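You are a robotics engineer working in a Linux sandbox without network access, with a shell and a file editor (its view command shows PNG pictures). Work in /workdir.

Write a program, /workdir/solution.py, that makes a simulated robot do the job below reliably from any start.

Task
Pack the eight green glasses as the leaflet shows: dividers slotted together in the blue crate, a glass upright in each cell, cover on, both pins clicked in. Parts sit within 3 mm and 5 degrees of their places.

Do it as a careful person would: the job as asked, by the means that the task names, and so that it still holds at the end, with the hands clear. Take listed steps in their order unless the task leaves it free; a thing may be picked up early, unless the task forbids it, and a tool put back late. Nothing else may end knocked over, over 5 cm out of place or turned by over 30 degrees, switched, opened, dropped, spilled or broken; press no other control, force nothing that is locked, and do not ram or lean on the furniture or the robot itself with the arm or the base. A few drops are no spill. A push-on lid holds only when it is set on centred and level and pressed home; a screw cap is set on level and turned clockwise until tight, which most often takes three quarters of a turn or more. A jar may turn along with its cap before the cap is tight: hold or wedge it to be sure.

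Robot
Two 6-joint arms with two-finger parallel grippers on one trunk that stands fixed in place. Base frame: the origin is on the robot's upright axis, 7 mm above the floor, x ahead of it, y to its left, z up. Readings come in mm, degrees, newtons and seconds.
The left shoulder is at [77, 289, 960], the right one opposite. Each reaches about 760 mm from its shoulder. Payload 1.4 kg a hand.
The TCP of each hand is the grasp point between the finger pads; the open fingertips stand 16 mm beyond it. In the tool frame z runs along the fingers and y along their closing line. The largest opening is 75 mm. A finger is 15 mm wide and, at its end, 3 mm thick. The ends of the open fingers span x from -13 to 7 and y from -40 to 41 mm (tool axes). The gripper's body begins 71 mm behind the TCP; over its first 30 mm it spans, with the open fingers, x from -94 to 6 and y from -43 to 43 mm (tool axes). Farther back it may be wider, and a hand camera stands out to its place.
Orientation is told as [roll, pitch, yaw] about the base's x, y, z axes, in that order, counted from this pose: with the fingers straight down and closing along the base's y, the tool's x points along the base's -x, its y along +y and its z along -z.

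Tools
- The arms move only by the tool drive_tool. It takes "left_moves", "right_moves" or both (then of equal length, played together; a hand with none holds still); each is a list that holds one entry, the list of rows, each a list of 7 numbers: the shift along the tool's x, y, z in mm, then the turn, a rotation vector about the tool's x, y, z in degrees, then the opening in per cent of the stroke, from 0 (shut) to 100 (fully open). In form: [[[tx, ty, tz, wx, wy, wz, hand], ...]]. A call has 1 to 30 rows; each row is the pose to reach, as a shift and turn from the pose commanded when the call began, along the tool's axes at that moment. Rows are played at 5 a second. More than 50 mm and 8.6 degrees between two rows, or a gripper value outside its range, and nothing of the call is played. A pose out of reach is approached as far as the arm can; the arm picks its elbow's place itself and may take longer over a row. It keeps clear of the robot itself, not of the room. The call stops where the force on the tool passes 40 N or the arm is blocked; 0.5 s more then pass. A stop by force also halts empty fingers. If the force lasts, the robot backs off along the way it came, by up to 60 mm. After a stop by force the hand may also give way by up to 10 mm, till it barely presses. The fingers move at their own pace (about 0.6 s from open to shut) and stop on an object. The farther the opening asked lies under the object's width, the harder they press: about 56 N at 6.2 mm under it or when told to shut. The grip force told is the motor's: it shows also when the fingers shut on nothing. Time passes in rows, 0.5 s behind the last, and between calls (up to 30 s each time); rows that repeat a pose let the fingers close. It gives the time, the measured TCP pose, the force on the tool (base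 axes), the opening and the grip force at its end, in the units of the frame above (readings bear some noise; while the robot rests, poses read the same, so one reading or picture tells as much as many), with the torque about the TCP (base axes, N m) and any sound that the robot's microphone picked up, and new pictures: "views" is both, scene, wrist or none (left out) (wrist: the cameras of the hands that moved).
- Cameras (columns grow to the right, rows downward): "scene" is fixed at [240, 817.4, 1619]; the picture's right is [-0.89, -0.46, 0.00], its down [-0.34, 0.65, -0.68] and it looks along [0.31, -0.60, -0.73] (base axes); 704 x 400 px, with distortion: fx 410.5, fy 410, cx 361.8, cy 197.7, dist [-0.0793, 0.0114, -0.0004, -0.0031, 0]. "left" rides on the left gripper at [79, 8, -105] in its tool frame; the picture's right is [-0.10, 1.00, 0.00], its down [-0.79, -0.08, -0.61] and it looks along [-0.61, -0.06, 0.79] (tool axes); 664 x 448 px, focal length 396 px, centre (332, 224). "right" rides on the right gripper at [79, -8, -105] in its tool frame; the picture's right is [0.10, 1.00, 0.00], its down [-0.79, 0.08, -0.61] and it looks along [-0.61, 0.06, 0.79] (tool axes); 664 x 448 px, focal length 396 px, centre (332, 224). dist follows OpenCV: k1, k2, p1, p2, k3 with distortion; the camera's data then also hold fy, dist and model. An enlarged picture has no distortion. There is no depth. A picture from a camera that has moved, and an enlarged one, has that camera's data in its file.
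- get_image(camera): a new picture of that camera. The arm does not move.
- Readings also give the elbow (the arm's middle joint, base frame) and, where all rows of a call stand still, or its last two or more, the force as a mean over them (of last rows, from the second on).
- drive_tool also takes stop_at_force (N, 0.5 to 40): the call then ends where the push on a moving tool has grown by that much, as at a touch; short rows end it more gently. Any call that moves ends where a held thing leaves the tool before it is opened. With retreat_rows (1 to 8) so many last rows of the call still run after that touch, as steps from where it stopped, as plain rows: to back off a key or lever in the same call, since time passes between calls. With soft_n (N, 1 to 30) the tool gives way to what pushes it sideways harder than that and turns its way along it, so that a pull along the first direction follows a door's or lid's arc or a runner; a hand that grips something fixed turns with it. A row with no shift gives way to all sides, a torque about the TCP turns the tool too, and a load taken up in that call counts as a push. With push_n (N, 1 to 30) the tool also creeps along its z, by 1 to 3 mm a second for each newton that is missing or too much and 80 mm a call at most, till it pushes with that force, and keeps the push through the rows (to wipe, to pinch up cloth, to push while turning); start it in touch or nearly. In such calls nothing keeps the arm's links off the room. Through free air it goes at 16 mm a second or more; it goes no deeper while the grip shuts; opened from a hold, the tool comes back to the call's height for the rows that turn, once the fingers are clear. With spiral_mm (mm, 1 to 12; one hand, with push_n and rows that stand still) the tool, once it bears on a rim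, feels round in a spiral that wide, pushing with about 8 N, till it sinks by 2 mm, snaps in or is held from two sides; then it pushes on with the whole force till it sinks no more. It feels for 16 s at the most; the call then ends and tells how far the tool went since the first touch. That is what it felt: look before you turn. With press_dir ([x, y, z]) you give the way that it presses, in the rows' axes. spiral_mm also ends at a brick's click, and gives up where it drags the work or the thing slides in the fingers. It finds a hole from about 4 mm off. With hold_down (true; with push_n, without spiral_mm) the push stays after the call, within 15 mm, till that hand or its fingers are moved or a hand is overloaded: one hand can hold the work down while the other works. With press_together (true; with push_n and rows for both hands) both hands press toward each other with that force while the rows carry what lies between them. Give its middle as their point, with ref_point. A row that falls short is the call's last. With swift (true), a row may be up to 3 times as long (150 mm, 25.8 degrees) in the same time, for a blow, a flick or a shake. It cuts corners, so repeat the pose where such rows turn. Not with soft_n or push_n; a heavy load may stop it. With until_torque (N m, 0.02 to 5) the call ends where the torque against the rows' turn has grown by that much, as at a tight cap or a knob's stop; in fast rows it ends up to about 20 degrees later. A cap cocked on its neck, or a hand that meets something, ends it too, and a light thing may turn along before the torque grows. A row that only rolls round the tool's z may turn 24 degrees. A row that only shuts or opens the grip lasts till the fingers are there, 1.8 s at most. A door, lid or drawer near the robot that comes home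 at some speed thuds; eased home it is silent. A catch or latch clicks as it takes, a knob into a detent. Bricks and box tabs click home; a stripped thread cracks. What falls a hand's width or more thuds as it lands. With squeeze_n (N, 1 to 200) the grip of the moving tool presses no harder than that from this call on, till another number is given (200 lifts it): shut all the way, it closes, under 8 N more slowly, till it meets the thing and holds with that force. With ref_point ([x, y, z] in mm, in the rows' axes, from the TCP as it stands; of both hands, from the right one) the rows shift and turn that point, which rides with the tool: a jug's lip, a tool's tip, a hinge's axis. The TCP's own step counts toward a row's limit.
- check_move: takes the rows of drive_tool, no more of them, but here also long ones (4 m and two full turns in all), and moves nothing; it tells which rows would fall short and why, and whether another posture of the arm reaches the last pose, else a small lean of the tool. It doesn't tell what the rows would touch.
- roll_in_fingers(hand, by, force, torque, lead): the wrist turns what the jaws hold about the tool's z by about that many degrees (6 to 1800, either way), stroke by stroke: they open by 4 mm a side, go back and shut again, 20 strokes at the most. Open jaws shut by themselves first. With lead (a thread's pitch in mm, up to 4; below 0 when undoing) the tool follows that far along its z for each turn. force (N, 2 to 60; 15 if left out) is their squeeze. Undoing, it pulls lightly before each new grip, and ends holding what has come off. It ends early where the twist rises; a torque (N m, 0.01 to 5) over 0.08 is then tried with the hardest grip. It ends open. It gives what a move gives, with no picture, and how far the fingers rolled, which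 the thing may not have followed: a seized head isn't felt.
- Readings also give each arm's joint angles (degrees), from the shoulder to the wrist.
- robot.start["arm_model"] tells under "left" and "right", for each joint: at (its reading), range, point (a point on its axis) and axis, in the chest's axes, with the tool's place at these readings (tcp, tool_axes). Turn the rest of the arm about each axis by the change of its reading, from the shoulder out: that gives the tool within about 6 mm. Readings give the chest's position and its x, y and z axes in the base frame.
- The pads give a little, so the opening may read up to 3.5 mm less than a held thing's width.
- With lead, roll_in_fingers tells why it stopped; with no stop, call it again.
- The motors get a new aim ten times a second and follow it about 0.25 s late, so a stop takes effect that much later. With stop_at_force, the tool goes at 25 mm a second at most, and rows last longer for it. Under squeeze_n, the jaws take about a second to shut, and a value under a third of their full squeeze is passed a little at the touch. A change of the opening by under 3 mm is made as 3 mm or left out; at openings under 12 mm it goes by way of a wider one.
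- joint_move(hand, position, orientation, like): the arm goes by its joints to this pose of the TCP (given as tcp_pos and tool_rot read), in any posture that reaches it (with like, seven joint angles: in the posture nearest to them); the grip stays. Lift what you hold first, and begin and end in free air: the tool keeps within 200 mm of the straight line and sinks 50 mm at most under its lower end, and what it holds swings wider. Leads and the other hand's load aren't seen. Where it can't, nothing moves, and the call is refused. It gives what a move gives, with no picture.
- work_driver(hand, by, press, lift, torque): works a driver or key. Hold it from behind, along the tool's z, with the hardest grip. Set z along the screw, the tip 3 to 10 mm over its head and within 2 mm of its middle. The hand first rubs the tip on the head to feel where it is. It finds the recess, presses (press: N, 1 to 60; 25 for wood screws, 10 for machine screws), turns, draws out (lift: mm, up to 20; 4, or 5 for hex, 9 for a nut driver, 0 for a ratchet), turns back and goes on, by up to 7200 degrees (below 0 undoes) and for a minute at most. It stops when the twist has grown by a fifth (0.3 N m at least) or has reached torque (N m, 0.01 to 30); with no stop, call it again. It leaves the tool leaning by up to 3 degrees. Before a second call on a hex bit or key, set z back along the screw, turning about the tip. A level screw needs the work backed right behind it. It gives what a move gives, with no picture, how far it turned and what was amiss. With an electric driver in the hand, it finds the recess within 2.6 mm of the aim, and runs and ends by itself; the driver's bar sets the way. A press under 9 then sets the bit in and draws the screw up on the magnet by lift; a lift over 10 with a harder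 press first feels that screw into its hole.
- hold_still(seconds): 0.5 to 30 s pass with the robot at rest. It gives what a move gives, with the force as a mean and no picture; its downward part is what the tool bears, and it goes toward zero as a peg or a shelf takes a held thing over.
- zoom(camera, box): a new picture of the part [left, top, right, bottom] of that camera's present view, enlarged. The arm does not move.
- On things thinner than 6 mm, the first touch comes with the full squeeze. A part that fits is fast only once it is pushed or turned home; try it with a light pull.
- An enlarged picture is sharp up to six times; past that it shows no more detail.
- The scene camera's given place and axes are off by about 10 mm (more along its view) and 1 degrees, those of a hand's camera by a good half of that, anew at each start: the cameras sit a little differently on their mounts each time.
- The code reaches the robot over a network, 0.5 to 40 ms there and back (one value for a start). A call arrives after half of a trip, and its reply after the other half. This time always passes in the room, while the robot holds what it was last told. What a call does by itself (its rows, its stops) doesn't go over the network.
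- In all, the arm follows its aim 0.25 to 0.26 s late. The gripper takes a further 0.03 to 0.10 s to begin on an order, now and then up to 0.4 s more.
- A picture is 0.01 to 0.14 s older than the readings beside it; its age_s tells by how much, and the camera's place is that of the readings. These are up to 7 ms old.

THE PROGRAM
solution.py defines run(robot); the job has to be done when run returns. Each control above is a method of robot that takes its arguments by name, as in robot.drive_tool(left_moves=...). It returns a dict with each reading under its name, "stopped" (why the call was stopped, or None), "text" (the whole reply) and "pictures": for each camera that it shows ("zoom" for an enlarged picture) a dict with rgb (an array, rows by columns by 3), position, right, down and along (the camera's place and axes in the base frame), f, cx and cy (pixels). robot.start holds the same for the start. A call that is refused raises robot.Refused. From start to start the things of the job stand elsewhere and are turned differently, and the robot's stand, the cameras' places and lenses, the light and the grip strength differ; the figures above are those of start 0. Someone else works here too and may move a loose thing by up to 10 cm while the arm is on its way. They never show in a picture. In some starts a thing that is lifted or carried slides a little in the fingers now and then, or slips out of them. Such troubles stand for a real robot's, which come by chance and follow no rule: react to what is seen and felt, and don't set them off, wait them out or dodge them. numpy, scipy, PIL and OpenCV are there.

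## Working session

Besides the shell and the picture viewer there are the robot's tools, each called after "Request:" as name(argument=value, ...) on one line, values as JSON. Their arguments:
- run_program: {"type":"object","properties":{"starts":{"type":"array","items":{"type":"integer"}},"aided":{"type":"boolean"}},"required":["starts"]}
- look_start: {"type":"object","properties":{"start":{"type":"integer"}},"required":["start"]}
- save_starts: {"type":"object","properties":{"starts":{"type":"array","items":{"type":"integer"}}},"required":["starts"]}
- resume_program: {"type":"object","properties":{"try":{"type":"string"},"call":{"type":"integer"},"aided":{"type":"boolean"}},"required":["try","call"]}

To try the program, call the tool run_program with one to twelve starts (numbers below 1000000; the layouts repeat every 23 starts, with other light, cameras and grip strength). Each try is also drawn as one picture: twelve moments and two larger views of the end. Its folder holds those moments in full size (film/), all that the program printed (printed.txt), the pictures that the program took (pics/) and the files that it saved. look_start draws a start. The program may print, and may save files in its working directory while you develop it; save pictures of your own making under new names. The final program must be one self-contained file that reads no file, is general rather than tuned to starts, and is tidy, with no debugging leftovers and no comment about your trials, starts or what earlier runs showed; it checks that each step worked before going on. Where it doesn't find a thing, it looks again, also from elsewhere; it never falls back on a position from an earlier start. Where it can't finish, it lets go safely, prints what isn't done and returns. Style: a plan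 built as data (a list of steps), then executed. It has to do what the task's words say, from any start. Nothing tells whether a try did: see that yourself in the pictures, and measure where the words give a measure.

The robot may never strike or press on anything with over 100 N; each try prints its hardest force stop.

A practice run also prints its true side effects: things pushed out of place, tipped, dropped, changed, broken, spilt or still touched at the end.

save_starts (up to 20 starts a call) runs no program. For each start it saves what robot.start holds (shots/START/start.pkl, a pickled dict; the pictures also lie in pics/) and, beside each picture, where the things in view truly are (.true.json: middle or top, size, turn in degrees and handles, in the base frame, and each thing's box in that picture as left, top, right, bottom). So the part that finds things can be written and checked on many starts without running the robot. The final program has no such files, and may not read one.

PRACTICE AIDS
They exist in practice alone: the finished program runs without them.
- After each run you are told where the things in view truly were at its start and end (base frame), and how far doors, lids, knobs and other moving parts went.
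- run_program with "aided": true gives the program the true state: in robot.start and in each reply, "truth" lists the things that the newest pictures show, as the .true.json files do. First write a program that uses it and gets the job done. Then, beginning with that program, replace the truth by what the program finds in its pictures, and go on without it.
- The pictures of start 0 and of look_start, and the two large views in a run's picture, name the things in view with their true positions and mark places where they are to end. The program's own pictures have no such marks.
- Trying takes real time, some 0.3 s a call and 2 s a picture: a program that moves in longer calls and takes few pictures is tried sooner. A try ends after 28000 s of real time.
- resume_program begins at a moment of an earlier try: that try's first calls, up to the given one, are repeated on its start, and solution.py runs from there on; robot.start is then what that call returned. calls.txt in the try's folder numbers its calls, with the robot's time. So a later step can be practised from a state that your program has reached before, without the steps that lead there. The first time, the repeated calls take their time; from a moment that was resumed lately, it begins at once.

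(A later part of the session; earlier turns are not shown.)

```bash
cd /workdir && cat src/g_choose.py src/h_scene.py src/i_hands.py src/j_run.py
```

```text
# ---------------------------------------------------------------- choosing hands and grips
# Each way to hold a thing somewhere has a cost, in an array by arm, twin and grip.

NEVER, STOPOVER, CRATE_MOVE = 100.0, 5.0, 8.0
SPARE = 7.0  # how much wider than the thing the fingers open where room is short
Move = namedtuple('Move', 'cost arm twin grip goal_twin')


def crowding(gap):
    return np.where(gap > 0.3, 6 * np.exp(-np.maximum(gap, 0) / 2.5), NEVER)


class Chooser:
    def __init__(self, bench, arms):
        self.bench, self.arms = bench, arms

    def strains(self, kind, frame):
        """The costs of reach, of lean and of coming near what stays where it is."""
        tools = frame @ kind.holds
        costs = np.full((len(self.arms),) + tools.shape[:2], NEVER)
        upright = np.argwhere((tools[..., 2, 2] < -0.35) & (abs(tools[..., 2, 1]) < (0.12 if tilt(frame) > 45 else 0.45)))
        tools = tools[tuple(upright.T)]
        height = min(apply(frame, kind.hull)[:, 2].min(), self.bench.table + BOARD)
        ground = block(shift(*frame[:2, 3], height), *box(300, 300, -30, 0))
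        for cost, arm in zip(costs, self.arms):
            joints, room = arm.reach(np.array([tools, shift(z=kind.lift) @ tools]))
            room = np.minimum(room, 160 - joints[..., 2]).min(0)
            good = room > 1
            if good.any():
                cost[tuple(upright[good].T)] = (
                    5 / (room[good] + 2) + 4 * (1 + tools[good, 2, 2]) + 8 * tools[good, 2, 1] ** 2
                    + 0.3 * (joints[0, good, 5] / 120) ** 2 + 0.5 * (joints[0, good, 4] / 45) ** 2
                    + crowding(gaps([*self.bench.fixed, ground], balls_at(tools[good], HAND_BODY)) - 2))
        return costs + kind.qualms

    @staticmethod
    def crowded(kind, frame, blocks, asked=True):
        """The costs of the open hand coming near these blocks, by twin and grip."""
        costs = np.zeros(kind.holds.shape[:2])
        asked = np.nonzero(np.broadcast_to(asked, costs.shape))
        if len(asked[0]):
            hands = balls_at(frame @ kind.holds[asked], gripper_balls(kind.widths[asked[1]] + SPARE))
            costs[asked] = crowding(gaps(blocks, hands))
        return costs

    def costs(self, kind, frame, blocks):
        costs = self.strains(kind, frame)
        return costs + self.crowded(kind, frame, blocks, costs.min(0) < NEVER)

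    def taking(self, thing, gone=()):
        """The costs of taking a thing from where it rests, when these others have gone."""
        return self.costs(thing.kind, thing.frame, self.bench.blocks([thing, *gone]))

    def leaving(self, thing, goal):
        return self.costs(thing.kind, goal, self.bench.blocks([thing]))

    def move(self, taking, leaving):
        both = taking.min(1) + leaving.min(1)
        arm, grip = np.unravel_index(both.argmin(), both.shape)
        return Move(both.min(), arm, taking[arm, :, grip].argmin(), grip, leaving[arm, :, grip].argmin())

    @staticmethod
    def pairing(things, takings, leavings):
        """Which thing best goes to which seat: rows of cost, thing and seat."""
        kind, leavings, costs = things[0].kind, np.min(leavings, 2), []
        for thing, taking in zip(things, np.min(takings, 2)):
            possible = (tilt(thing.frame) < 45) | (kind.grips[:, 2, 2] > -0.66)  # after a stopover
            indirect = taking.min() + leavings[..., possible].min((1, 2)) + (STOPOVER if kind.round else NEVER)
            costs.append(np.minimum((taking + leavings).min((1, 2)), indirect))
        rows, seats = linear_sum_assignment(np.power(costs, 1.5))
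        return [(costs[row][seat], row, seat) for row, seat in zip(rows, seats)]

    def stopovers(self, thing):
        """Frames at which a glass or pin can be set down: on the bare table, or between where glasses stood."""
        bench = self.bench
        spots = np.array([*(np.mean(three, 0) for three in itertools.combinations(bench.vacated, 3)),
                          *COARSE.level(bench.table)[bench.bare > 30]]).reshape(-1, 3)
        room = np.r_[np.full(math.comb(len(bench.vacated), 3), 45), bench.bare[bench.bare > 30]]
        if len(spots):
            room = np.minimum(room, gaps(bench.blocks([thing]) + bench.clutter, as_balls(spots + UP * 10)[:, None]) - 10)
        rests = [np.eye(4)] if thing.kind is GLASS else [
            shift(z=10.1) @ spin(z=way) @ spin(y=87) @ shift(z=-29) for way in range(0, 360, 30)]
        while (room > 30).any():
            spot, narrow = spots[room.argmax()], 60 / (room.max() - 15)
            yield from ((narrow, pose(spot) @ rest) for rest in rests)
            room[np.linalg.norm(spots - spot, axis=1) < 40] = 0

    def route(self, thing, goal):
        """The next move of a thing, and the frame it leads to: the goal or a stopover."""
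        taking, leaving = self.taking(thing), self.leaving(thing, goal)
        direct = self.move(taking, leaving)
        routes = [(direct.cost, direct, goal)]
        if thing.kind.round and direct.cost > taking.min() + leaving.min() + STOPOVER:
            def via(costs):
                turning = (costs.min((1, 2)) + leaving.min((1, 2))).min() + 3 * STOPOVER  # with one more stopover
                return self.move(taking, costs).cost + min(self.move(costs, leaving).cost, turning) + 1

            frames = sorted(self.stopovers(thing), key=lambda pair: pair[0] + via(self.strains(thing.kind, pair[1])))
            for narrow, frame in frames[:80]:
                costs = self.leaving(thing, frame)
                routes.append((narrow + via(costs), self.move(taking, costs), frame))
        cost, move, frame = min(routes, key=lambda route: route[0])
        if cost >= NEVER:
            raise Trouble(f'no hand can take the {thing.kind.name} to its place')
        return move, frame

    def crate_move(self, packing):
        """A move that brings the empty crate to where the packing is much easier, or None."""
        bench, crate = self.bench, self.bench.crate
        work, inside, gone = [], blocks_of(CRATE, np.eye(4)), [crate]
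        for kind, seats in packing:
            gone += bench.of(kind)
            takings = [self.taking(thing, gone) for thing in bench.loose(kind)]
            if takings:
                work.append((kind, takings, [(seat, self.crowded(kind, seat, inside)) for seat in seats]))
            inside += [part for seat in seats for part in blocks_of(kind, seat)]

        def effort(frame, limit):
            total = 0.0
            for kind, takings, seats in sorted(work, key=lambda part: part[0].holds.size * len(part[2])):
                leavings = [self.strains(kind, frame @ seat) + crowded for seat, crowded in seats]
                total += sum(cost - takings[thing].min() for cost, thing, _ in self.pairing(bench.loose(kind), takings, leavings))
                if total > limit:
                    break
            return total

        least, best = effort(crate.frame, np.inf) - CRATE_MOVE, None
        if least < 10:
            return None
        spots = COARSE.level(bench.table)[::4, ::4][bench.bare[::4, ::4] > CRATE_WIDTH + 5]
        frames = np.array([pose(spot) for spot in spots if np.linalg.norm(spot - crate.frame[:3, 3]) < 260])
        frames = (frames.reshape(-1, 1, 4, 4) @ [spin(z=yaw) for yaw in range(0, 180, 6)]).reshape(-1, 4, 4)
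        foot = balls_at(frames, as_balls(lattice(*box(CRATE_BODY, CRATE_WIDTH, 0, 0), 20)))
        margin = np.minimum(COARSE.at(bench.bare, foot).min(1) - 7,
                            gaps(bench.blocks([crate]) + bench.clutter, balls_at(frames, as_balls(CRATE_POINTS))) - 12)
        taking = self.taking(crate)
        for k in np.random.default_rng(0).permutation(np.flatnonzero(margin > 0))[:400]:
            if self.move(taking, self.strains(CRATE, frames[k])).cost < NEVER:
                cost = np.linalg.norm(frames[k, :3, 3] - crate.frame[:3, 3]) / 60 + 12 / (margin[k] + 3)
                cost += effort(frames[k], least - cost)
                move = self.move(taking, self.leaving(crate, frames[k])) if cost < least else None
                if move and cost + move.cost < least:
                    least, best = cost + move.cost, (move, frames[k])
        return best

# ---------------------------------------------------------------- getting to know the scene

CRATE_POINTS = np.array([(x, y, LEDGE) for x in np.linspace(-1, 1, 7) * CRATE_LENGTH for y in (-CRATE_WIDTH, CRATE_WIDTH)])
GLASS_TOP = ring([(CRATE_TOP - FLOOR, GLASS_RADIUS), (GLASS_HEIGHT, GLASS_RADIUS)], 16)
SURVEY = [(340, 0), (560, 0), (560, 220), (340, 220), (320, 440), (540, 440)]
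REST = {'left': forward('left', [75, 5, 100, 75, 0, 0]), 'right': forward('right', [-75, 5, 100, 75, 0, 0])}


class Scout:
    """Keeps the bench up to date with the hands' cameras."""

    def __init__(self, robot):
        self.robot = robot
        self.arms = {hand: Arm(robot, hand) for hand in HANDS}
        self.bench = Bench()
        self.busy = None

    def use(self, hand):
        """The arm that works next; the other one goes to rest."""
        arm = self.arms[hand]
        if self.busy not in (None, arm):
            self.rest(self.busy)
        self.busy = arm
        return arm

    def rest(self, arm):
        self.bench.travel(arm, arm.tool_at(backward(arm.hand, REST[arm.hand])[0]))
        self.busy = None

    def wake(self):
        for arm in self.arms.values():
            arm.jump(arm.reading)
            self.rest(arm)

    def search_crate(self, arm, near=None):
        spots = [(450, 0), (450, 220), (450, -220), (350, 0), (560, 0), (400, 400), (400, -400)]
        for x, y in ([] if near is None else [near[:2, 3]]) + spots:
            picture = self.bench.look(arm, apply(shift(x, y, self.bench.table) @ spin(z=90), CRATE_POINTS), (430,))
            found = find_crate(picture, self.bench.table, self.bench.crate_shape(), 6)
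            if found:
                return picture, found
        raise Trouble('the crate is not to be seen')

    def calibrate(self, arm, near=None):
        """Looks at the crate from many sides to learn where this hand and its camera truly are."""
        picture, found = self.search_crate(arm, near)
        fingers, sightings, visited, refused = False, [], [], 0
        for _ in range(30):
            if found:
                seen = inverse(picture.eye) @ found.frame
                fingers = fingers or arm.find_fingers()
                crate = levelled(found.frame)
            if found and fingers:
                sightings.append(arm.sighting(seen, found.spread))
                crate, misses = arm.calibrate(sightings)
                if len(sightings) > 5 and misses.max() > 9:
                    del sightings[misses.argmax()]
                    refused += 1
                    if refused % 3 == 0:  # the crate has been moved meanwhile
                        sightings, crate = [], levelled(found.frame)
                elif len(sightings) == 10:
                    return crate
            visited.append(arm.joints)
            tools, joints, share, _ = self.bench.views(arm, apply(crate, CRATE_POINTS), (250, 310, 380),
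                                                       leans=(0, 15, 30, 42))
            novelty = np.min([np.linalg.norm((joints - old) * [2, 1, 0.7, 1, 1, 0.4], axis=1) for old in visited], 0)
            merit = novelty + 150 * np.minimum(share, 0.85) - 0.25 * abs(joints - arm.joints).max(1)
            self.bench.travel(arm, tools[merit.argmax()])
            picture = arm.picture()
            found = fit([picture], EMPTY_CRATE, crate, (8, 8, 8, 2, 2, 2), (8, 5, 3.5, 2.5, 2.5))
            if found.share < 0.8:
                found = find_crate(picture, crate[2, 3], EMPTY_CRATE, 4)
        raise Trouble(f'the {arm.hand} arm could not be calibrated')
    def get_ready(self):
        """Calibrates both arms and gives them one room, in which they see the crate at the same place."""
        self.wake()
        crates = {}
        for hand in HANDS:
            crates[hand] = self.calibrate(self.use(hand), crates.get('left'))
        for hand in HANDS * 2:
            now = facing(levelled(self.search_crate(self.use(hand), crates[hand])[1].frame), crates[hand])
            if np.hypot(*(apply(now, CRATE_POINTS) - apply(crates[hand], CRATE_POINTS)).T[:2]).max() < 6:
                break
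            crates[hand] = now
        place = (crates['left'][:3, 3] + crates['right'][:3, 3]) / 2
        crate = pose(place, crates['left'][:3, :3]) @ spin(z=wrap(heading(crates['right']) - heading(crates['left']), 180) / 2)
        for hand, arm in self.arms.items():
            arm.room = facing(crate, crates[hand]) @ inverse(crates[hand])
        self.bench.table, self.bench.things = place[2], [Thing(CRATE, crate)]
        self.bench.unseen(place[0] + 40)

    def sweep(self, hand, height, spots):
        """Pictures of this hand's side of the bench; a spot is how far ahead, and how far beside the crate."""
        arm = self.use(hand)
        arm.grip(0)
        for ahead, beside in spots:
            middle = (ahead, self.bench.crate.frame[1, 3] + beside * np.sign(ARM_FOOT[hand][1]), self.bench.table)
            points = lattice(*box(0.3 * height, 0.3 * height, 0, 0), 50) + middle
            if len(self.bench.views(arm, points, (height,), pixel=(0, -55))[0]):
                yield self.bench.look(arm, points, (height,), pixel=(0, -55))

    def survey(self):
        bench = self.bench
        albums = [list(self.sweep(hand, 440, SURVEY)) for hand in HANDS]
        for kind in FINDERS:
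            bench.things += find(kind, albums[0] + albums[1], bench.table, bench.things)[:kind.count]
        for kind in (LONG, SHORT, COVER, GLASS):
            self.search(kind)
        bench.map_table(albums)

    def search(self, kind):
        """Looks all over the bench, from nearer and nearer, until no thing of this kind is missing."""
        bench = self.bench
        if len(bench.of(kind)) < kind.count:
            for height, hand in itertools.product((380, 290), HANDS[::-1] if kind.round else HANDS):
                spots = [(ahead, beside + height - 380) for beside in range(0, 700, 170)
                         for ahead in (260, 440, 620)[::1 if beside % 340 else -1]]
                for picture in self.sweep(hand, height, spots):
                    self.review(picture, kind)
                    if len(bench.of(kind)) == kind.count:
                        return

    def review(self, picture, kind, doubted=None):
        """Updates the loose things of a kind from a picture; the doubted one is forgotten unless it shows."""
        bench, unseen, new = self.bench, self.bench.loose(kind), []
        for found in find(kind, [picture], bench.table, [thing for thing in bench.things if thing not in unseen]):
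            same = [thing for thing in unseen if np.linalg.norm(thing.middle - found.middle) < 24]
            if not same:
                new.append(found)
                continue
            unseen.remove(same[0])
            if same[0] is doubted or picture.sees(found.hull).all():
                same[0].frame = found.frame
        gone = [thing for thing in unseen if thing is not doubted and picture.sees(thing.hull).all()][:len(new)]
        bench.things = [thing for thing in bench.things if thing not in gone and not (thing is doubted and thing in unseen)]
        bench.things += new[:kind.count - len(bench.of(kind))]

    def inspect(self, arm, thing):
        """Looks closely at a loose thing; tells whether it is still there."""
        arm.opening = STROKE
        distance = 190 + 0.4 * np.ptp(thing.kind.hull[:, 0])
        self.review(self.bench.look(arm, thing.hull, (distance, distance + 50)), thing.kind, thing)
        return thing in self.bench.things

    def see_crate(self, arm, picture, slack):
        """Updates the crate's pose from a picture; tells whether it is within `slack` mm of where it was."""
        crate = self.bench.crate
        hulls = [apply(arm.tool @ arm.hold, arm.held.kind.opaque)] if arm.held else []
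        found = refit(picture.without(hulls), self.bench.crate_shape(), crate.frame, slack, np.array([1, 1, 1, 0.2, 0.2, 0.3]) * slack / 2)
        if found.share < (0.3 if arm.held and arm.held.kind is COVER else 0.55) or found.count < 25:
            return False
        self.bench.set_crate(found.frame)
        return True

    def locate_crate(self, arm):
        crate = self.bench.crate
        picture = self.bench.look(arm, apply(crate.frame, CRATE_POINTS), (290, 350))
        if not self.see_crate(arm, picture, 10):
            self.bench.set_crate(self.search_crate(arm, crate.frame)[1].frame)

# ---------------------------------------------------------------- handling

def raised(tool, height):
    return shift(z=height) @ tool


def backed_off(tool, distance):
    """The pose from which open fingers go straight down over what they are to grip."""
    return pose(distance * unit(UP - tool[2, 1] * tool[:3, 1])) @ tool


class Packer(Scout):
    def __init__(self, robot):
        super().__init__(robot)
        self.chooser = Chooser(self.bench, list(self.arms.values()))

    def see_thing(self, arm, picture, thing, slack):
        kind = thing.kind
        if kind is CRATE or thing.seat is not None:
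            return self.see_crate(arm, picture, slack)
        centre = pose(kind.middle)
        turns = [1.2, 1.2, 0.01] if kind.round else [0.2, 0.1, 0.4]
        found = refit(picture, placed(kind.shape, inverse(centre)), thing.frame @ centre, slack,
                      np.array([1, 1, 1, *turns]) * slack / 2)
        if found.share < 0.55 or found.count < 20:
            return False
        thing.frame = found.frame @ inverse(centre)
        return True

    def see_held(self, arm, picture):
        """Measures how the thing sits in the fingers."""
        if arm.held.kind is CRATE:
            return
        found = refit(picture, placed(arm.held.kind.shape, arm.hold), arm.tool, 2.5, (1.5, 0.6, 1.5, 1.2, 2, 1.5))
        if found.share < 0.5 or found.count < 12:
            raise Trouble(f'the {arm.held.kind.name} is not in the hand as it should be')
        arm.hold = inverse(arm.tool) @ found.frame @ arm.hold

    def take(self, arm, thing, move):
        kind = thing.kind
        hold, grip = kind.holds[move.twin, move.grip], kind.grips[move.grip]
        arm.opening = STROKE
        if not self.see_thing(arm, self.bench.peek(arm, backed_off(thing.frame @ hold, 55), thing.hull), thing, 6):
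            raise Trouble(f'the {kind.name} is not where it was')
        arm.opening = kind.width + TAKING_SPARE
        self.bench.travel(arm, backed_off(thing.frame @ hold, 40))
        arm.settle(backed_off(thing.frame @ hold, 27), 2.5)
        arm.slide(thing.frame @ hold, 9)
        self.see_thing(arm, arm.picture(), thing, 2.5)
        arm.settle(thing.frame @ hold, 1.2)
        before = arm.tool
        arm.grip(0)
        if abs(arm.width - kind.width + 1) > 4:
            raise Trouble(f'the fingers missed the {kind.name}')
        slip = difference(inverse(grip), inverse(before) @ thing.frame @ kind.twins[move.twin])
        arm.held, arm.hold, thing.seat = thing, inverse(grip) @ nudge(slip * [1, 0, 1, 0, 1, 0]), None
        arm.slide(raised(arm.tool, kind.lift), 16)
        self.see_held(arm, arm.picture())

    def let_go(self, arm):
        thing = arm.held
        thing.frame, arm.held = arm.tool @ arm.hold, None
        arm.slide(arm.tool)
        arm.grip(thing.kind.width + LEAVING_SPARE)
        arm.slide(backed_off(arm.tool, 50), 16)

    def set_down(self, arm, frame):
        kind = arm.held.kind
        self.bench.travel(arm, raised(frame @ inverse(arm.hold), kind.lift))
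        self.see_held(arm, arm.picture())
        arm.slide(raised(frame @ inverse(arm.hold), 10), 16)
        arm.slide(raised(frame @ inverse(arm.hold), -6), 5)
        self.let_go(arm)

    def insert(self, arm, seat):
        thing, kind, crate = arm.held, arm.held.kind, self.bench.crate

        def over(height):
            return crate.frame @ shift(z=height) @ seat @ inverse(arm.hold)

        def height():
            return apply(inverse(crate.frame @ seat) @ arm.tool @ arm.hold, (0, 0, 0))[2]

        picture = self.bench.peek(arm, over(kind.lift), apply(crate.frame, CRATE_POINTS))
        self.see_held(arm, picture)
        if not self.see_crate(arm, picture, 7):
            raise Trouble('the crate is not where it was')
        self.bench.travel(arm, over(kind.lift))
        for attempt in range(5):
            if not attempt:
                arm.settle(over(kind.lift - 10), 2.5)
            arm.slide(over(kind.entry + 6))
            picture = arm.picture()
            self.see_held(arm, picture)
            self.see_crate(arm, picture, 2)
            arm.settle(over(kind.entry + 4))
            arm.slide(over(max(kind.entry - 14, -3)), 6)
            say('entered', height())
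            if height() < kind.entry - 7:
                arm.slide(over(-3), 10)
                say('down', height())
                break
        else:
            raise Trouble(f'the {kind.name} does not go into its seat')
        for force in (5, 12, 20, 28):
            if height() < 1.5 and force > 5:
                break
            arm.press(force)
            say('pressed', force, height())
        self.let_go(arm)
        thing.seat = seat
        self.bench.set_crate(crate.frame)
        arm.grip(STROKE)
        arm.picture()

    def carry(self, kind, seats):
        """Brings one loose thing of this kind into one of these seats, or nearer to it."""
        bench, chooser = self.bench, self.chooser
        self.search(kind)
        things = bench.loose(kind)
        if not things:
            raise Trouble(f'no {kind.name} is to be seen')
        takings = [chooser.strains(kind, thing.frame) for thing in things]
        leavings = [chooser.strains(kind, bench.crate.frame @ seat) for seat in seats]
        _, which, where = min((cost + chooser.taking(things[which]).min(), which, where)
                              for cost, which, where in sorted(chooser.pairing(kind, takings, leavings))[:4])
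        thing, goal = things[which], bench.crate.frame @ seats[where]
        if self.inspect(self.use(HANDS[chooser.move(3 * takings[which], leavings[where]).arm]), thing):
            move, frame = chooser.route(thing, goal)
            arm = self.use(HANDS[move.arm])
            self.take(arm, thing, move)
            if frame is goal:
                self.insert(arm, seats[where] @ kind.twins[move.goal_twin])
            else:
                self.set_down(arm, frame @ kind.twins[move.goal_twin])

    def fill(self, kind, seats):
        for _ in range(2 * len(seats) + 6):
            vacant = [seat for seat in seats if not any(np.allclose(thing.seat[:3, 3], seat[:3, 3])
                                                        for thing in self.bench.packed if thing.kind is kind)]
            if not vacant:
                return
            try:
                self.carry(kind, vacant)
            except Trouble as trouble:
                print(trouble)
                if self.busy.held:
                    self.busy.picture()
                    raise
                self.busy.grip(STROKE)
                self.busy.slide(raised(self.busy.tool, 40))
        raise Trouble('too many tries')

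    def place_crate(self, packing):
        for _ in range(3):
            better = self.chooser.crate_move(packing)
            if not better:
                return
            move, frame = better
            arm = self.use(HANDS[move.arm])
            self.take(arm, self.bench.crate, move)
            self.set_down(arm, frame @ CRATE.twins[move.goal_twin])
            self.locate_crate(arm)

# ---------------------------------------------------------------- the plan

PACKING = [  # each kind of part and its seats in the crate's frame, in the leaflet's order
    (LONG, [shift(z=FLOOR)]),
    (SHORT, [shift(k * PITCH, 0, FLOOR) @ spin(z=90) for k in (-1, 0, 1)]),
    (GLASS, [shift(x, y, FLOOR) for x in (-96, -32, 32, 96) for y in (-30, 30)]),
    (COVER, [shift(z=LEDGE)]),
    (PIN, [shift(x, 0, LEDGE + TAB - PIN_SHAFT) for x in (-HOLE, HOLE)]),
]
PLAN = [
    ('calibrate the arms', Packer.get_ready, ()),
    ('find the parts', Packer.survey, ()),
    ('bring the crate within reach', Packer.place_crate, (PACKING,)),
    *((f'put each {kind.name} in its place', Packer.fill, (kind, seats)) for kind, seats in PACKING),
]


def run(robot):
    packer = Packer(robot)
    for name, action, arguments in PLAN:
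        action(packer, *arguments)
```

```bash
cd /workdir && cat exp/dev.py build.sh tools/s.py tools/v.py tools/t_plan.py tools/plan.sh tools/ed.py tools/lib.py
```

```text
# ======== development harness (not part of the final program)
import pickle, time, sys, traceback
np.set_printoptions(precision=1,suppress=True,linewidth=220)
DEV=dict(pics=[],calls=[],truth=None,t=0.,n=0,marks=[])
def say(*a): print('[%d %.0fs p%d]'%(DEV['n'],DEV['t'],len(DEV['pics'])-1),*a,flush=True)
class Rec:
    def __init__(s,robot): s.r=robot; s.start=robot.start; s.Refused=robot.Refused; DEV['truth']=robot.start.get('truth')
    def __getattr__(s,name):
        def f(**kw):
            DEV['n']+=1
            try: r=getattr(s.r,name)(**kw)
            except s.Refused as e: say('REFUSED',name,e); raise
            DEV['t']=r.get('time_s',DEV['t'])
            if r.get('pictures'): DEV['truth']=r.get('truth')
            DEV['calls'].append((name,kw,{k:v for k,v in r.items() if k not in('pictures','truth')}))
            extra=[l for l in r.get('text','').split('\n') if l and not l.startswith(('time_s','left_','right_','chest')) and 'joints allow' not in l]
            if name in('drive_tool','joint_move','hold_still') and (extra or r.get('stopped')): say('TEXT',name,r.get('stopped'),' | '.join(extra)[:300])
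            return r
        return f
_picture=Arm.picture
def _pic(self,box=None):
    p=_picture(self,box); p.k=len(DEV['pics'])
    DEV['pics'].append(dict(cam=self.hand if box is None else 'zoom',hand=self.hand,eye=p.eye.copy(),gains=p.gains,f=p.focal,c=p.centre,clear=cv2.imencode('.png',p.clear)[1],truth=DEV['truth'],
        tool=self.tool,hold=self.hold.copy(),held=self.held and self.held.kind.name,width=self.width,n=DEV['n'],t=DEV['t']))
    return p
Arm.picture=_pic
_cal=Arm.calibrate
def _calib(self,S):
    C,m=_cal(self,S)
    if len(S)>=10 or m.max()>9: say('cal',self.hand,C[:3,3],'%.1f'%heading(C),m,self.errors if len(S)>=10 else '')
    return C,m
Arm.calibrate=_calib
def true_things(name): return [t for t in DEV['truth'] or [] if name in t['name']]
NAMES={LONG:'long div',SHORT:'short div',COVER:'cover',GLASS:'dessert',PIN:'pin',CRATE:'blue glass'}
def true_in_crate(kind,near):
    c=true_things('blue glass'); T=true_things(NAMES[kind])
    if not c or not T: return None
    C=facing(pose((*c[0]['centre'][:2],c[0]['foot_top_z'][0]),turn((0,0,c[0]['yaw']))),JOB.bench.crate.frame)
    return min((np.r_[apply(inverse(C),(*t['centre'][:2],t['foot_top_z'][0]))-near,t['tilt']] for t in T),key=lambda d:np.linalg.norm(d[:3]))
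_refit=refit
def refit(picture,shape,guess,slack,freedom,start=None):
    f=_refit(picture,shape,guess,slack,freedom,start); who=sys._getframe(1).f_code.co_name
    say('  fit',who,'%.2f'%f.share,f.count,difference(guess,f.frame))
    e=shape(apply(inverse(f.frame),picture.eye[:3,3])); DEV.setdefault('fits',[]).append((getattr(picture,'k',None),who,Edges(*(np.float32(c) if c.ndim>1 else c for c in e))._asdict(),f.frame,guess)); return f
def traced(cls,name,before=None,after=None):
    old=getattr(cls,name)
    def new(self,*a,**k):
        if before: say(name.upper(),*before(self,*a,**k))
        r=old(self,*a,**k)
        if after: say(name,'->',*after(self,r,*a,**k))
        return r
    setattr(cls,name,new)
def snapshot():
    B=JOB.bench; K=lambda t:B.things.index(t) if t in B.things else None
    DEV.setdefault('states',{})[DEV['n']]=pickle.dumps(dict(things=[(t.kind.name,{k:v for k,v in vars(t).items() if k not in('kind','shape')}) for t in B.things],bench={k:([tuple(b) for b in v] if k=='clutter' else v) for k,v in vars(B).items() if k not in('things','bare')},
        arms={h:({k:v for k,v in vars(a).items() if k not in('robot','held')},K(a.held)) for h,a in JOB.arms.items()},busy=JOB.busy and JOB.busy.hand)); DEV['bare']=np.float32(B.bare); return 'call %d cpu %.0f'%(DEV['n'],time.process_time())
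def restore(J,D,n):
    S=pickle.loads(D['states'][n]); B=J.bench; vars(B).update(S['bench']); B.clutter=[Block(*b) for b in B.clutter]; B.bare=D['bare']; B.things=[]
    for name,v in S['things']: t=Thing([k for k in NAMES if k.name==name][0],v['frame']); vars(t).update(v); B.things.append(t)
    for h,(v,k) in S['arms'].items(): vars(J.arms[h]).update(v); J.arms[h].held=None if k is None else B.things[k]
    J.busy=S['busy'] and J.arms[S['busy']]
_init=Packer.__init__
def _newinit(self,robot):
    global JOB
    JOB=self
    if 'RESUME' in globals():
        run_,n=RESUME; robot.start={**pickle.load(open('/workdir/shots/0/start.pkl','rb'))}; _init(self,robot); restore(self,pickle.load(open('/workdir/runs/%s/dev.pkl'%run_,'rb')),n); DEV['n']=n; del PLAN[:3 if self.bench.packed else 2]
    else: _init(self,robot)
Packer.__init__=_newinit
traced(Packer,'carry',lambda s,k,seats:(k.name,len(seats),snapshot()))
traced(Chooser,'crate_move',lambda s,p:(snapshot(),[(k.name[:5],len(s.bench.of(k))) for k in FINDERS]),lambda s,r,p:(r and (r[0],difference(s.bench.crate.frame,facing(r[1],s.bench.crate.frame))),))
traced(Packer,'take',lambda s,a,t,m:(a.hand,t.kind.name,t.middle,'tilt %.0f lean %.0f cost %.1f grip'%(tilt(t.frame),180-tilt(t.frame@t.kind.holds[m.twin,m.grip]),m.cost),m.grip),lambda s,r,a,t,m:('width',a.width,'lag',a.lag))
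traced(Packer,'insert',None,lambda s,r,a,seat:('TRUE',[true_in_crate(k,seat[:3,3]) for k,ss in PACKING if any(np.allclose(x[:3,3],seat[:3,3]) for x in ss)]))
traced(Packer,'set_down',lambda s,a,f:(f[:3,3],))
_run=globals().get('run')
def run(robot):
    old=sys.stdout; sys.stdout=open('out.txt','w'); t=time.process_time()
    try: (globals().get('experiment') or _run)(Rec(robot))
    except Exception: traceback.print_exc(file=sys.stdout); print(traceback.format_exc().split("\n")[-2],file=old)
    finally:
        say('cpu %.0f'%(time.process_time()-t)); pickle.dump(DEV,open('dev.pkl','wb')); sys.stdout.close(); sys.stdout=old
#!/bin/bash
# build.sh [extra files]: concatenates the sources into solution.py
cd /workdir; (for f in $(LC_ALL=C ls src/*.py); do cat $f; echo; done; cat /dev/null "$@") > solution.py; python -m py_compile solution.py && wc -l solution.py
"""s.py NNN : short summary of a batch"""
import sys,glob,re
for d in sorted(glob.glob(f'/workdir/runs/{sys.argv[1]}*'),key=lambda d:int(re.findall(r'start(\d+)',d)[0])):
    out=[]; L=open(d+'/out.txt').read().split('\n'); pos=''
    for l in L:
        m=re.match(r'\[(\d+) (\d+)s p(-?\d+)\] (.*)',l)
        if not m:
            if l and not l.startswith((' ','Traceback')): out.append(f'<<{pos} {l[:110]}>>')
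            continue
        pos=f'c{m[1]}p{m[3]}'; t=m[4]
        if t.startswith('TAKE'): w=t.split(); out.append(w[1][0].upper()+w[2][:2]+re.findall(r'lean (\d+)',t)[0])
        elif t.startswith('entered'): out[-1]+='.'
        elif t.startswith('pressed') and not t.startswith('pressed 5'): out[-1]+='!'
        elif t.startswith('SET_DOWN'): out[-1]+='>'
        elif t.startswith('CRATE_MOVE'): out.append(''.join(re.findall(r"', (\d)",t)))
        elif t.startswith('TEXT'): out.append('*click*' if 'click' in t else f'<<{pos} {t[16:130]}>>')
        elif t.startswith(('REFUSED','NOTE')): out.append(f'<<{pos} {t[:130]}>>')
        elif t.startswith('cpu'): out.append(f'[{m[2]}s p{m[3]} {t}]')
    print(d.split('_')[-1][5:]+':',' '.join(out))
"""v.py [-s scale] [-c cols] run:k[:l,t,r,b] ... : pictures with their logged fits"""
from lib import *
a=sys.argv[1:]; sc=1.; cols=3; raw=False
while a[0][0]=='-':
    if a[0]=='-s': sc=float(a[1]); a=a[2:]
    elif a[0]=='-c': cols=int(a[1]); a=a[2:]
    elif a[0]=='-r': raw=True; a=a[1:]
ims=[]; runs={}
for x in a:
    r,ks,*bx=x.split(':'); R=runs.get(r) or runs.setdefault(r,Run(r))
    for k in map(int,ks.split(',')):
        p=R.pic(k); bb=tuple(map(int,bx[0].split(','))) if bx else None
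        items=[] if raw else [((lambda eye,e=Edges(**e):keep(e,p.sees(apply(f,e.points))) if False else e),f) for kk,who,e,f,g in R.D.get('fits',[]) if kk==k and len(e['cue'])]
        ims.append(draw(p,items,z=664/(bb[2]-bb[0]) if bb else 1,box=bb,text=f'{r}:{k}'))
mont(ims,'view/a.png',min(cols,len(ims)),sc)
from lib import *
def tr(s): 
    out=json.load(open(f'shots/{s}/pics/000_scene.true.json'))['things']
    for c in ('left','right'):
        for t in json.load(open(f'shots/{s}/pics/000_{c}.true.json'))['things']:
            if all(t['centre']!=o['centre'] for o in out): out.append(t)
    return out
class Rb: pass
def bench(s):
    T=tr(s); B=Bench(); f=lambda n:[t for t in T if n in t['name']]; F=lambda t:pose((*t['centre'][:2],t['foot_top_z'][0]),turn((0,0,t['yaw'])))
    C=F(f('blue glass')[0]); L=F(f('long')[0]); B.table=C[2,3]
    B.things=[Thing(CRATE,C),Thing(LONG,L),Thing(COVER,L@shift(0,-96))]+[Thing(SHORT,L@shift(*o)) for o in ((75,42),(-75,42),(0,84))]
    B.things+=[Thing(GLASS,pose(np.subtract(t['centre'],[0,0,33]))) for t in f('dessert')]
    B.things+=[Thing(PIN,pose((*t['centre'][:2],t['centre'][2]))@spin(z=t['yaw'])@spin(y=t['tilt'])@shift(z=-21)) for t in f('pin')]
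    X=apply(inverse(L),COARSE.level(0)); x,y=X[...,0],X[...,1]
    G=apply(inverse(L),[t.middle for t in B.of(GLASS) if t.frame[2,3]>B.table+6]); gy=G[:,1].max()+35
    bare=(x>-215)&(x<230)&(y<200)&(y>-950)&~((abs(x)<184)&(y>-180))&~((x>-150)&(x<130)&(y<gy)&(y>gy-250))&~((x>185)&(abs(y+400)<120))
    B.bare=ndimage.distance_transform_edt(bare)*4; B.clutter=[B.backdrop(),block(L,(200,-520,0),(400,-280,110))]
    r=Rb(); r.start=pickle.load(open(f'shots/{s}/start.pkl','rb')); return B,Chooser(B,[Arm(r,h) for h in HANDS])
if __name__=='__main__':
  for s in map(int,sys.argv[1:]) if sys.argv[1:] else range(20):
    B,CH=bench(s); t=time.time(); out='%d'%s
    for _ in range(3):
        m=CH.crate_move(PACKING)
        if not m: break
        d=difference(B.crate.frame,facing(m[1],B.crate.frame)); out+=' CRATE %s %.0fmm %.0fdeg c%.1f'%('LR'[m[0].arm],np.linalg.norm(d[:3]),d[5],m[0].cost); B.set_crate(m[1])
    out+=' (%.1fs)'%(time.time()-t)
    for kind,seats in PACKING:
        seats=list(seats); out+=' |'
        for it in range(14):
            if not seats: break
            loose=B.loose(kind)
            c,i,j=min(CH.pairing(loose,[CH.strains(kind,t.frame) for t in loose],[CH.strains(kind,B.crate.frame@s_) for s_ in seats]))
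            th=loose[i]; goal=B.crate.frame@seats[j]
            try: mv,fr=CH.route(th,goal)
            except Trouble: out+=' FAIL(%.0f,%.0f)'%(CH.taking(th).min(),CH.leaving(th,goal).min()); mv=None; fr=goal
            if mv and (kind is PIN or mv.cost>3.5): out+=' %s%.0f/%.0f:%.0f'%('LR'[mv.arm],180-tilt(th.frame@kind.holds[mv.twin,mv.grip]),180-tilt(fr@kind.holds[mv.goal_twin,mv.grip]),mv.cost)+('' if fr is goal else '>')
            if kind is GLASS and th.frame[2,3]>B.table+7: B.vacated.append(th.frame[:3,3])
            th.frame=fr
            if fr is goal: th.seat=seats.pop(j)
    print(out,'%.1fs'%(time.time()-t))
(python3 tools/t_plan.py 0 1 2 3 4 5 6 7 8 9 > /tmp/a.txt & python3 tools/t_plan.py 10 11 12 13 14 15 16 17 18 19 > /tmp/b.txt; wait); cat /tmp/a.txt /tmp/b.txt
def sub(f,a,b):
    f='/workdir/src/'+f if '/' not in f else f
    s=open(f).read(); assert s.count(a)==1,(f,a,s.count(a)); open(f,'w').write(s.replace(a,b))
def between(f,a,z,b):
    f='/workdir/src/'+f if '/' not in f else f
    s=open(f).read(); assert s.count(a)==1,(f,a,s.count(a)); i=s.index(a); j=s.index(z,i+1) if z else len(s); open(f,'w').write(s[:i]+b+s[j:])
import sys,pickle,json,glob,os,time
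os.environ.setdefault('OMP_NUM_THREADS','1'); os.environ.setdefault('OPENBLAS_NUM_THREADS','1')
sys.path.insert(0,'/workdir/tools')
for _f in sorted(glob.glob('/workdir/src/*.py')): exec(compile(open(_f).read(),_f,'exec'))
from PIL import Image
from mont import mont
np.set_printoptions(precision=2,suppress=True,linewidth=200)
def load(run):
    log=pickle.load(open(run+'/log.pkl','rb')); out=[]; last={}
    F={c:sorted(glob.glob(f'{run}/pics/*_{c}.png'),key=lambda f:int(os.path.basename(f).split('_')[0])) for c in ('left','right','scene','zoom')}
    for i,(name,kw,r) in enumerate(log):
        if 'left_tcp_pos' in r or 'right_tcp_pos' in r: last={**last,**r}
        for c,p in (r.get('pictures') or {}).items():
            f=F[c].pop(0) if F[c] else ''
            out.append(dict(i=i,cam=c,of=kw.get('camera',c),file=f,p=p,state=last,truth=r.get('truth')))
    return log,out
def rgb(d): return np.array(Image.open(d['file']).convert('RGB'))
def camT(p):
    U,_,V=np.linalg.svd(np.array([p['right'],p['down'],p['along']]).T); return pose(p['position'],U@V)
def draw(pic,items,z=1,box=None,clear=False,text=None):
    im=np.clip(as_float(pic),0,255).astype(np.uint8)
    if clear: im=np.where(pic.clear[...,None]>0,im,im//2+np.uint8([60,0,60]))
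    l,t,r,b=box or (0,0,664,448)
    v=cv2.resize(im[t:b,l:r],None,fx=z,fy=z,interpolation=cv2.INTER_CUBIC)
    for k,(shape,T) in enumerate(items):
        e=shape(apply(inverse(T),pic.eye[:3,3])); X=apply(T,e.points)
        for u in pic.project(X):
            x,y=((u-[l,t]+.5)*z-.5).round().astype(int)
            if 0<=x<v.shape[1] and 0<=y<v.shape[0]: v[y:y+2,x:x+2]=(255,0,255) if e.cue[0]!=RED else (0,255,255)
    if text: cv2.putText(v,text,(4,14),0,.5,(255,255,0),1)
    return Image.fromarray(v)
def drawfit(pic,shape,T,size=(664,448),reach=2.5,text=None,pad=12):
    e=shape(apply(inverse(T),pic.eye[:3,3]));X=apply(T,e.points);vis=pic.sees(X);U=pic.project(X)[vis]
    if not len(U): U=pic.project(X)
    lo=np.maximum(U.min(0)-pad,0);hi=np.minimum(U.max(0)+pad,[664,448]);z=min(np.array(size)/np.maximum(hi-lo,10))
    v=cv2.warpAffine(np.clip(as_float(pic),0,255).astype(np.uint8),np.array([[z,0,-lo[0]*z],[0,z,-lo[1]*z]]),size,flags=cv2.INTER_CUBIC)
    s=seek_edges(pic,shape,T,reach);good=set()
    if s: er,_=misfit(pic,T,*s[:3]);good={tuple(x) for x in s[0][abs(er)<.4*reach]}
    for u,x in zip(U,e.points[vis]):
        a,b=((u-lo)*z).round().astype(int);v[max(b-1,0):b+1,max(a-1,0):a+1]=(0,255,0) if tuple(x) in good else (255,0,255)
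    if text: cv2.putText(v,text,(4,14),0,.45,(255,255,0),1)
    return Image.fromarray(v)
class Run:
    def __init__(s,run):
        s.run=run if '/' in run else sorted(glob.glob(f'runs/*_start{run}'))[-1]; s.D=pickle.load(open(s.run+'/dev.pkl','rb')); s.P=s.D['pics']
        F={c:sorted(glob.glob(f'{s.run}/pics/*_{c}.png'),key=lambda f:int(os.path.basename(f).split('_')[0])) for c in ('left','right','zoom')}
        for c in F:
            mine=[d for d in s.P if d['cam']==c]
            fs=F[c][len(F[c])-len(mine):] if len(F[c])>=len(mine) else F[c][(c!='zoom'):]
            for d,f in zip(mine,fs): d['file']=f
    def pic(s,k):
        d=s.P[k]; p=Picture(dict(rgb=rgb(d),f=d['f'],cx=d['c'][0]+.5,cy=d['c'][1]+.5),d['eye'],d['gains']); p.clear=cv2.imdecode(d['clear'],0); p.d=d; p.k=k; return p
    def marks(s,n): return [(s.pic(k),T) for m,k,T in s.D['marks'] if m==n]
def plane(p,T,o,a,b,ra,rb,z,step=5):
    A,Bv=np.meshgrid(np.arange(*ra,1/z),np.arange(rb[1],rb[0],-1/z)); X=np.array(o)+A[...,None]*np.array(a)+Bv[...,None]*np.array(b)
    v=np.clip(sample(as_float(p),p.project(apply(T,X)),cv2.INTER_CUBIC),0,255).astype(np.uint8)
    for x in range(-(-int(ra[0])//step)*step,int(ra[1]),step):
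        i=int(round((x-ra[0])*z))
        if x%(2*step)==0: cv2.putText(v,str(x),(i-10,10),0,.35,(0,255,255),1)
        for y in range(-(-int(rb[0])//step)*step,int(rb[1]),step):
            j=int(round((rb[1]-y)*z)); v[j:j+2,i:i+2]=(255,0,255)
            if y%(2*step)==0: cv2.putText(v,str(y),(0,j+4),0,.35,(0,255,255),1)
    return Image.fromarray(v)
def mapview(B,pics,extra=()):
    G=FINE; acc=np.zeros(G.xy.shape[:2]+(3,)); w=np.zeros(G.xy.shape[:2])
    for p in pics:
        for c in range(3): f,s=G.flatten(p,as_float(p)[...,c],B.table); acc[...,c]+=f
        w+=s
    im=np.ascontiguousarray(np.clip(acc/np.maximum(w,1e-3)[...,None],0,255).astype(np.uint8))
    cs,_=cv2.findContours(cv2.resize((B.bare>0).astype(np.uint8),im.shape[1::-1]),cv2.RETR_LIST,cv2.CHAIN_APPROX_NONE); cv2.drawContours(im,cs,-1,(0,255,0),1)
    for col,bl in (((255,0,255),B.clutter),((255,255,0),B.blocks()),((255,0,0),extra)):
        for f,h,r in bl:
            P=(apply(f,corners(-h,h))[:,:2]-G.corner)/G.cell; cv2.polylines(im,[cv2.convexHull(P[:,::-1].round().astype(np.int32))],True,col,1)
    return Image.fromarray(im[::-1,::-1][40:,100:-130])
```

View /workdir/start0/pics/000_scene.png

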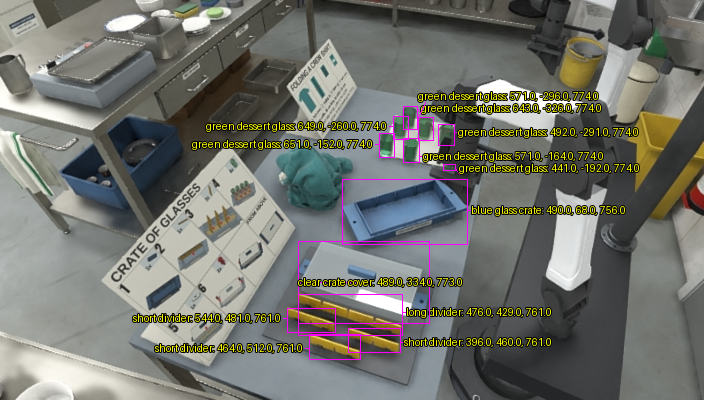

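```bash
cd /workdir && ls runs && python3 tools/s.py 016 && ls runs/016_start0 && cat runs/016_start0/out.txt | tail -90 | cut -c1-200
```

```text
002_start0
004_start0
005_start10
005_start19
005_start2
005_start3
006_start3
007_start3
008_start2
009_start1
009_start11
009_start13
009_start14
009_start15
009_start4
009_start6
009_start7
010_start2
011_start3
012_start8
013_start3
014_start2
014_start3
014_start4
014_start8
015_start10
015_start2
015_start3
016_start0
016_start10
016_start12
016_start14
016_start2
016_start3
016_start4
016_start5
017_start0
017_start1
017_start2
017_start3
017_start4
017_start5
017_start6
017_start7
017_start8
017_start9
018_start9
0: 13182 Lcr0> 13182 Llo6. Lsh10. Lsh10. Lsh10. Rgl5. Rgl10. Rgl15. Rgl15. Rgl20. Rgl30. Rgl30. Rgl35. Lco10. Rpi2 <<c499p135 the fingers missed the pin>> Rpi7> Rpi32 <<c557p149 None right hand out of reach, approached as far as the arm can: row 27 (row 27: the arm would meet the robot's bod>>..... <<c605p155 the pin does not go into its seat>> <<c605p155 <run_path>.Trouble: the pin does not go into its seat>> [836s p156 cpu 38]
2: 13182 Lcr0> 13182 Llo5..... <<c151p52 the long divider does not go into its seat>> <<c151p52 <run_path>.Trouble: the long divider does not go into its seat>> [245s p53 cpu 31]
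3: 13182 Llo5..... <<c125p44 the long divider does not go into its seat>> <<c125p44 <run_path>.Trouble: the long divider does not go into its seat>> [199s p45 cpu 16]
4: 13182 Llo6 <<c121p48 the long divider is not in the hand as it should be>> <<c121p48 <run_path>.Trouble: the long divider is not in the hand as it should be>> [210s p49 cpu 21]
5: 13182 Lcr0> 13182 Llo0. Lsh10. Lsh10. Lsh5..... <<c255p78 the short divider does not go into its seat>> <<c255p78 <run_path>.Trouble: the short divider does not go into its seat>> [373s p79 cpu 30]
10: 13182 Llo5. Lsh10. Lsh10. Lsh15. Rgl10. Rgl15. Rgl10. Rgl6. Rgl15. Rgl20. Rgl25. Rgl25. Lco15..... <<c492p128 the cover does not go into its seat>> <<c492p128 <run_path>.Trouble: the cover does not go into its seat>> [655s p129 cpu 21]
12: 13182 Llo5. Lsh10. Lsh10. Lsh15. Rgl5. Rgl15. Lgl20. Rgl20. Rgl25. Rgl25. Rgl35. Rgl35.. Lco15... Rpi0 <<c516p136 the pin is not in the hand as it should be>> <<c516p136 <run_path>.Trouble: the pin is not in the hand as it should be>> [717s p137 cpu 31]
14: 13182 Llo5 <<c97p41 the long divider is not in the hand as it should be>> <<c97p41 <run_path>.Trouble: the long divider is not in the hand as it should be>> [174s p42 cpu 18]
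calls.txt
dev.pkl
film
film.png
out.txt
pics
printed.txt
solution.py
[421 600s p117] pressed 5 -0.4398225440515162
[426 605s p118] insert -> TRUE [array([-0.4,  1.3,  0. ,  0. ])]
[426 605s p118] CARRY glass 1 call 426 cpu 33
[428 608s p119] TAKE right glass [ 648.  -150.6  772.5] tilt 0 lean 35 cost 2.7 grip 13
[430 613s p120]   fit see_thing 0.77 53 [-0.8  0.6  0.3 -0.  -0.2 -0. ]
[434 617s p121]   fit see_thing 0.63 49 [-1.2  0.  -2.4 -0.3 -0.5 -0. ]
[438 622s p122]   fit see_held 0.62 34 [-0.8  0.2 -2.2 -0.5 -1.8  0.4]
[438 622s p122] take -> width 47.2 lag [-0.1  0.3 -1.   0.2 -0.  -0.1]
[440 626s p123]   fit see_held 0.54 30 [ 0.1  0.3  0.1  0.2 -0.3 -0.3]
[440 626s p123]   fit see_crate 0.89 80 [ 0.4  1.1  0.6  0.2  0.2 -0.1]
[444 632s p124]   fit see_held 0.64 35 [-0.3 -0.1 -0.2 -0.   0.7  0.1]
[444 632s p124]   fit see_crate 0.80 51 [-0.5 -1.  -0.3 -0.  -0.1  0.2]
[452 639s p124] entered 32.755514518151294
[453 640s p124] down 3.241383779750471
[454 642s p124] pressed 5 -0.9011670760496528
[459 647s p125] insert -> TRUE [array([-0.2,  0.2,  0. ,  0. ])]
[459 647s p125] CARRY cover 1 call 459 cpu 34
[462 658s p126] TAKE left cover [483.3 338.5 773.4] tilt 0 lean 10 cost 0.5 grip 24
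[464 662s p127]   fit see_thing 0.82 125 [-0.1 -0.7 -1.  -0.1 -0.3  0.2]
[468 666s p128]   fit see_thing 0.70 98 [-1.7 -1.1  0.3  0.1  0.  -0.2]
[473 671s p129]   fit see_held 0.73 83 [-0.3  0.3 -0.4 -0.4  0.   0.1]
[473 671s p129] take -> width 13.7 lag [ 0.1 -1.2 -0.5  0.1  0.   0.1]
[475 675s p130]   fit see_held 0.71 80 [-1.7 -0.4  0.4 -0.4  0.1  0.1]
[475 675s p130]   fit see_crate 0.61 134 [ 0.3 -1.   0.6  0.2  0.   0.2]
[479 679s p131]   fit see_held 0.69 80 [ 0.   0.7  0.2  0.7  0.  -0.2]
[479 679s p131]   fit see_crate 0.44 78 [-0.1  0.3 -0.3 -0.   0.1 -0.1]
[483 683s p131] entered 0.8958346070628096
[484 684s p131] down 0.8954948777218448
[485 685s p131] pressed 5 0.048825294909718764
[490 691s p132] insert -> TRUE [array([ 0.8, -1.2,  0. ,  0. ])]
[490 691s p132] CARRY pin 2 call 490 cpu 35
[493 700s p133] TAKE right pin [ 492.8 -337.7  747.4] tilt 88 lean 2 cost 1.1 grip 11
[495 704s p134]   fit see_thing 0.89 106 [ 1.9  1.1  2.1  0.2 -0.5 -0. ]
[499 707s p135]   fit see_thing 0.85 99 [ 0.3  0.8 -0.1 -0.1 -0.9  0. ]
the fingers missed the pin
[509 722s p135] CARRY pin 2 call 509 cpu 36
[511 725s p136] CARRY pin 2 call 511 cpu 36
[522 740s p141] TAKE right pin [ 475.9 -271.   743. ] tilt 83 lean 7 cost 0.9 grip 11
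[524 745s p142]   fit see_thing 0.86 99 [ 5.   0.1  1.7 -0.1 -5.1  0. ]
[528 750s p143]   fit see_thing 0.62 71 [ 2.1  0.1 -0.8 -0.  -0.8  0. ]
[531 753s p144]   fit see_held 0.67 43 [ 0.9  0.4 -1.5 -0.2  0.9  2.8]
[531 753s p144] take -> width 19.7 lag [-0.  -0.4 -0.6  0.4 -0.   0. ]
[531 753s p144] SET_DOWN [ 388.  -343.   741.3]
[533 757s p145]   fit see_held 1.00 63 [-0.3 -0.   0.7  0.   0.3  0.2]
[538 764s p145] CARRY pin 2 call 538 cpu 37
[540 766s p146] TAKE right pin [ 387.6 -363.8  738.8] tilt 87 lean 32 cost 9.6 grip 8
[542 768s p147]   fit see_thing 0.88 104 [ 0.5 -0.1  0.6 -0.   0.1 -0. ]
[546 772s p148]   fit see_thing 0.81 95 [ 0.9 -0.5  0.1 -0.1 -0.3 -0. ]
[556 782s p149]   fit see_held 0.94 68 [ 0.3 -0.  -0.3 -0.2 -0.7  0.4]
[556 782s p149] take -> width 19.7 lag [-0.1 -0.5  0.1  0.3  0.1 -0.1]
[557 788s p149] TEXT drive_tool None right hand out of reach, approached as far as the arm can: row 27 (row 27: the arm would meet the robot's body; short by 6.0 mm and 0.0 degrees)
[558 788s p150]   fit see_held 0.72 51 [ 0.6  0.1 -1.3  0.1  0.2 -0.2]
[558 788s p150]   fit see_crate 0.77 154 [ 0.9 -0.4  1.3 -0.4 -0.1 -0.1]
[563 794s p151]   fit see_held 0.80 55 [-0.1 -0.1  0.7 -0.2 -0.7  0.5]
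[563 794s p151]   fit see_crate 0.55 80 [ 0.3  0.1  0.4  0.1 -0.1 -0.1]
[568 800s p151] entered 14.627756206216674
[570 802s p152]   fit see_held 0.71 50 [-0.1  0.1  0.2  0.  -0.4 -0.2]
[570 802s p152]   fit see_crate 0.46 51 [ 0.2  0.5 -0.1  0.2  0.  -0.1]
[575 807s p152] entered 15.178263256556761
[577 808s p153]   fit see_held 0.79 54 [ 0.1 -0.1 -0.  -0.1 -0.2  0.3]
[577 808s p153]   fit see_crate 0.37 41 [-0.2  0.   0.4  0.4 -0.  -0.3]
[585 817s p153] entered 14.99109647150361
[587 818s p154]   fit see_held 0.77 51 [-0.   0.  -0.1 -0.   0.4  0. ]
[587 818s p154]   fit see_crate 0.63 90 [-0.4  0.   0.2  0.1  0.  -0.1]
[595 827s p154] entered 14.097791448440425
[597 828s p155]   fit see_held 0.75 52 [-0.1  0.1  0.   0.   0.1 -0.1]
[597 828s p155]   fit see_crate 0.69 100 [-0.5 -0.2 -0.1  0.   0.1  0.1]
[605 836s p155] entered 15.119895453553369
the pin does not go into its seat
Traceback (most recent call last):
  File "solution.py", line 1836, in run
    try: (globals().get('experiment') or _run)(Rec(robot))
         ~~~~~~~~~~~~~~~~~~~~~~~~~~~~~~~~~~~~~^^^^^^^^^^^^
  File "solution.py", line 1755, in run
    action(packer, *arguments)
    ~~~~~~^^^^^^^^^^^^^^^^^^^^
  File "solution.py", line 1713, in fill
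    self.carry(kind, vacant)
    ~~~~~~~~~~^^^^^^^^^^^^^^
  File "solution.py", line 1807, in new
    r=old(self,*a,**k)
  File "solution.py", line 1702, in carry
    self.insert(arm, seats[where] @ kind.twins[move.goal_twin])
    ~~~~~~~~~~~^^^^^^^^^^^^^^^^^^^^^^^^^^^^^^^^^^^^^^^^^^^^^^^^
  File "solution.py", line 1807, in new
    r=old(self,*a,**k)
  File "solution.py", line 1673, in insert
    raise Trouble(f'the {kind.name} does not go into its seat')
<run_path>.Trouble: the pin does not go into its seat
[606 836s p156] cpu 38
```

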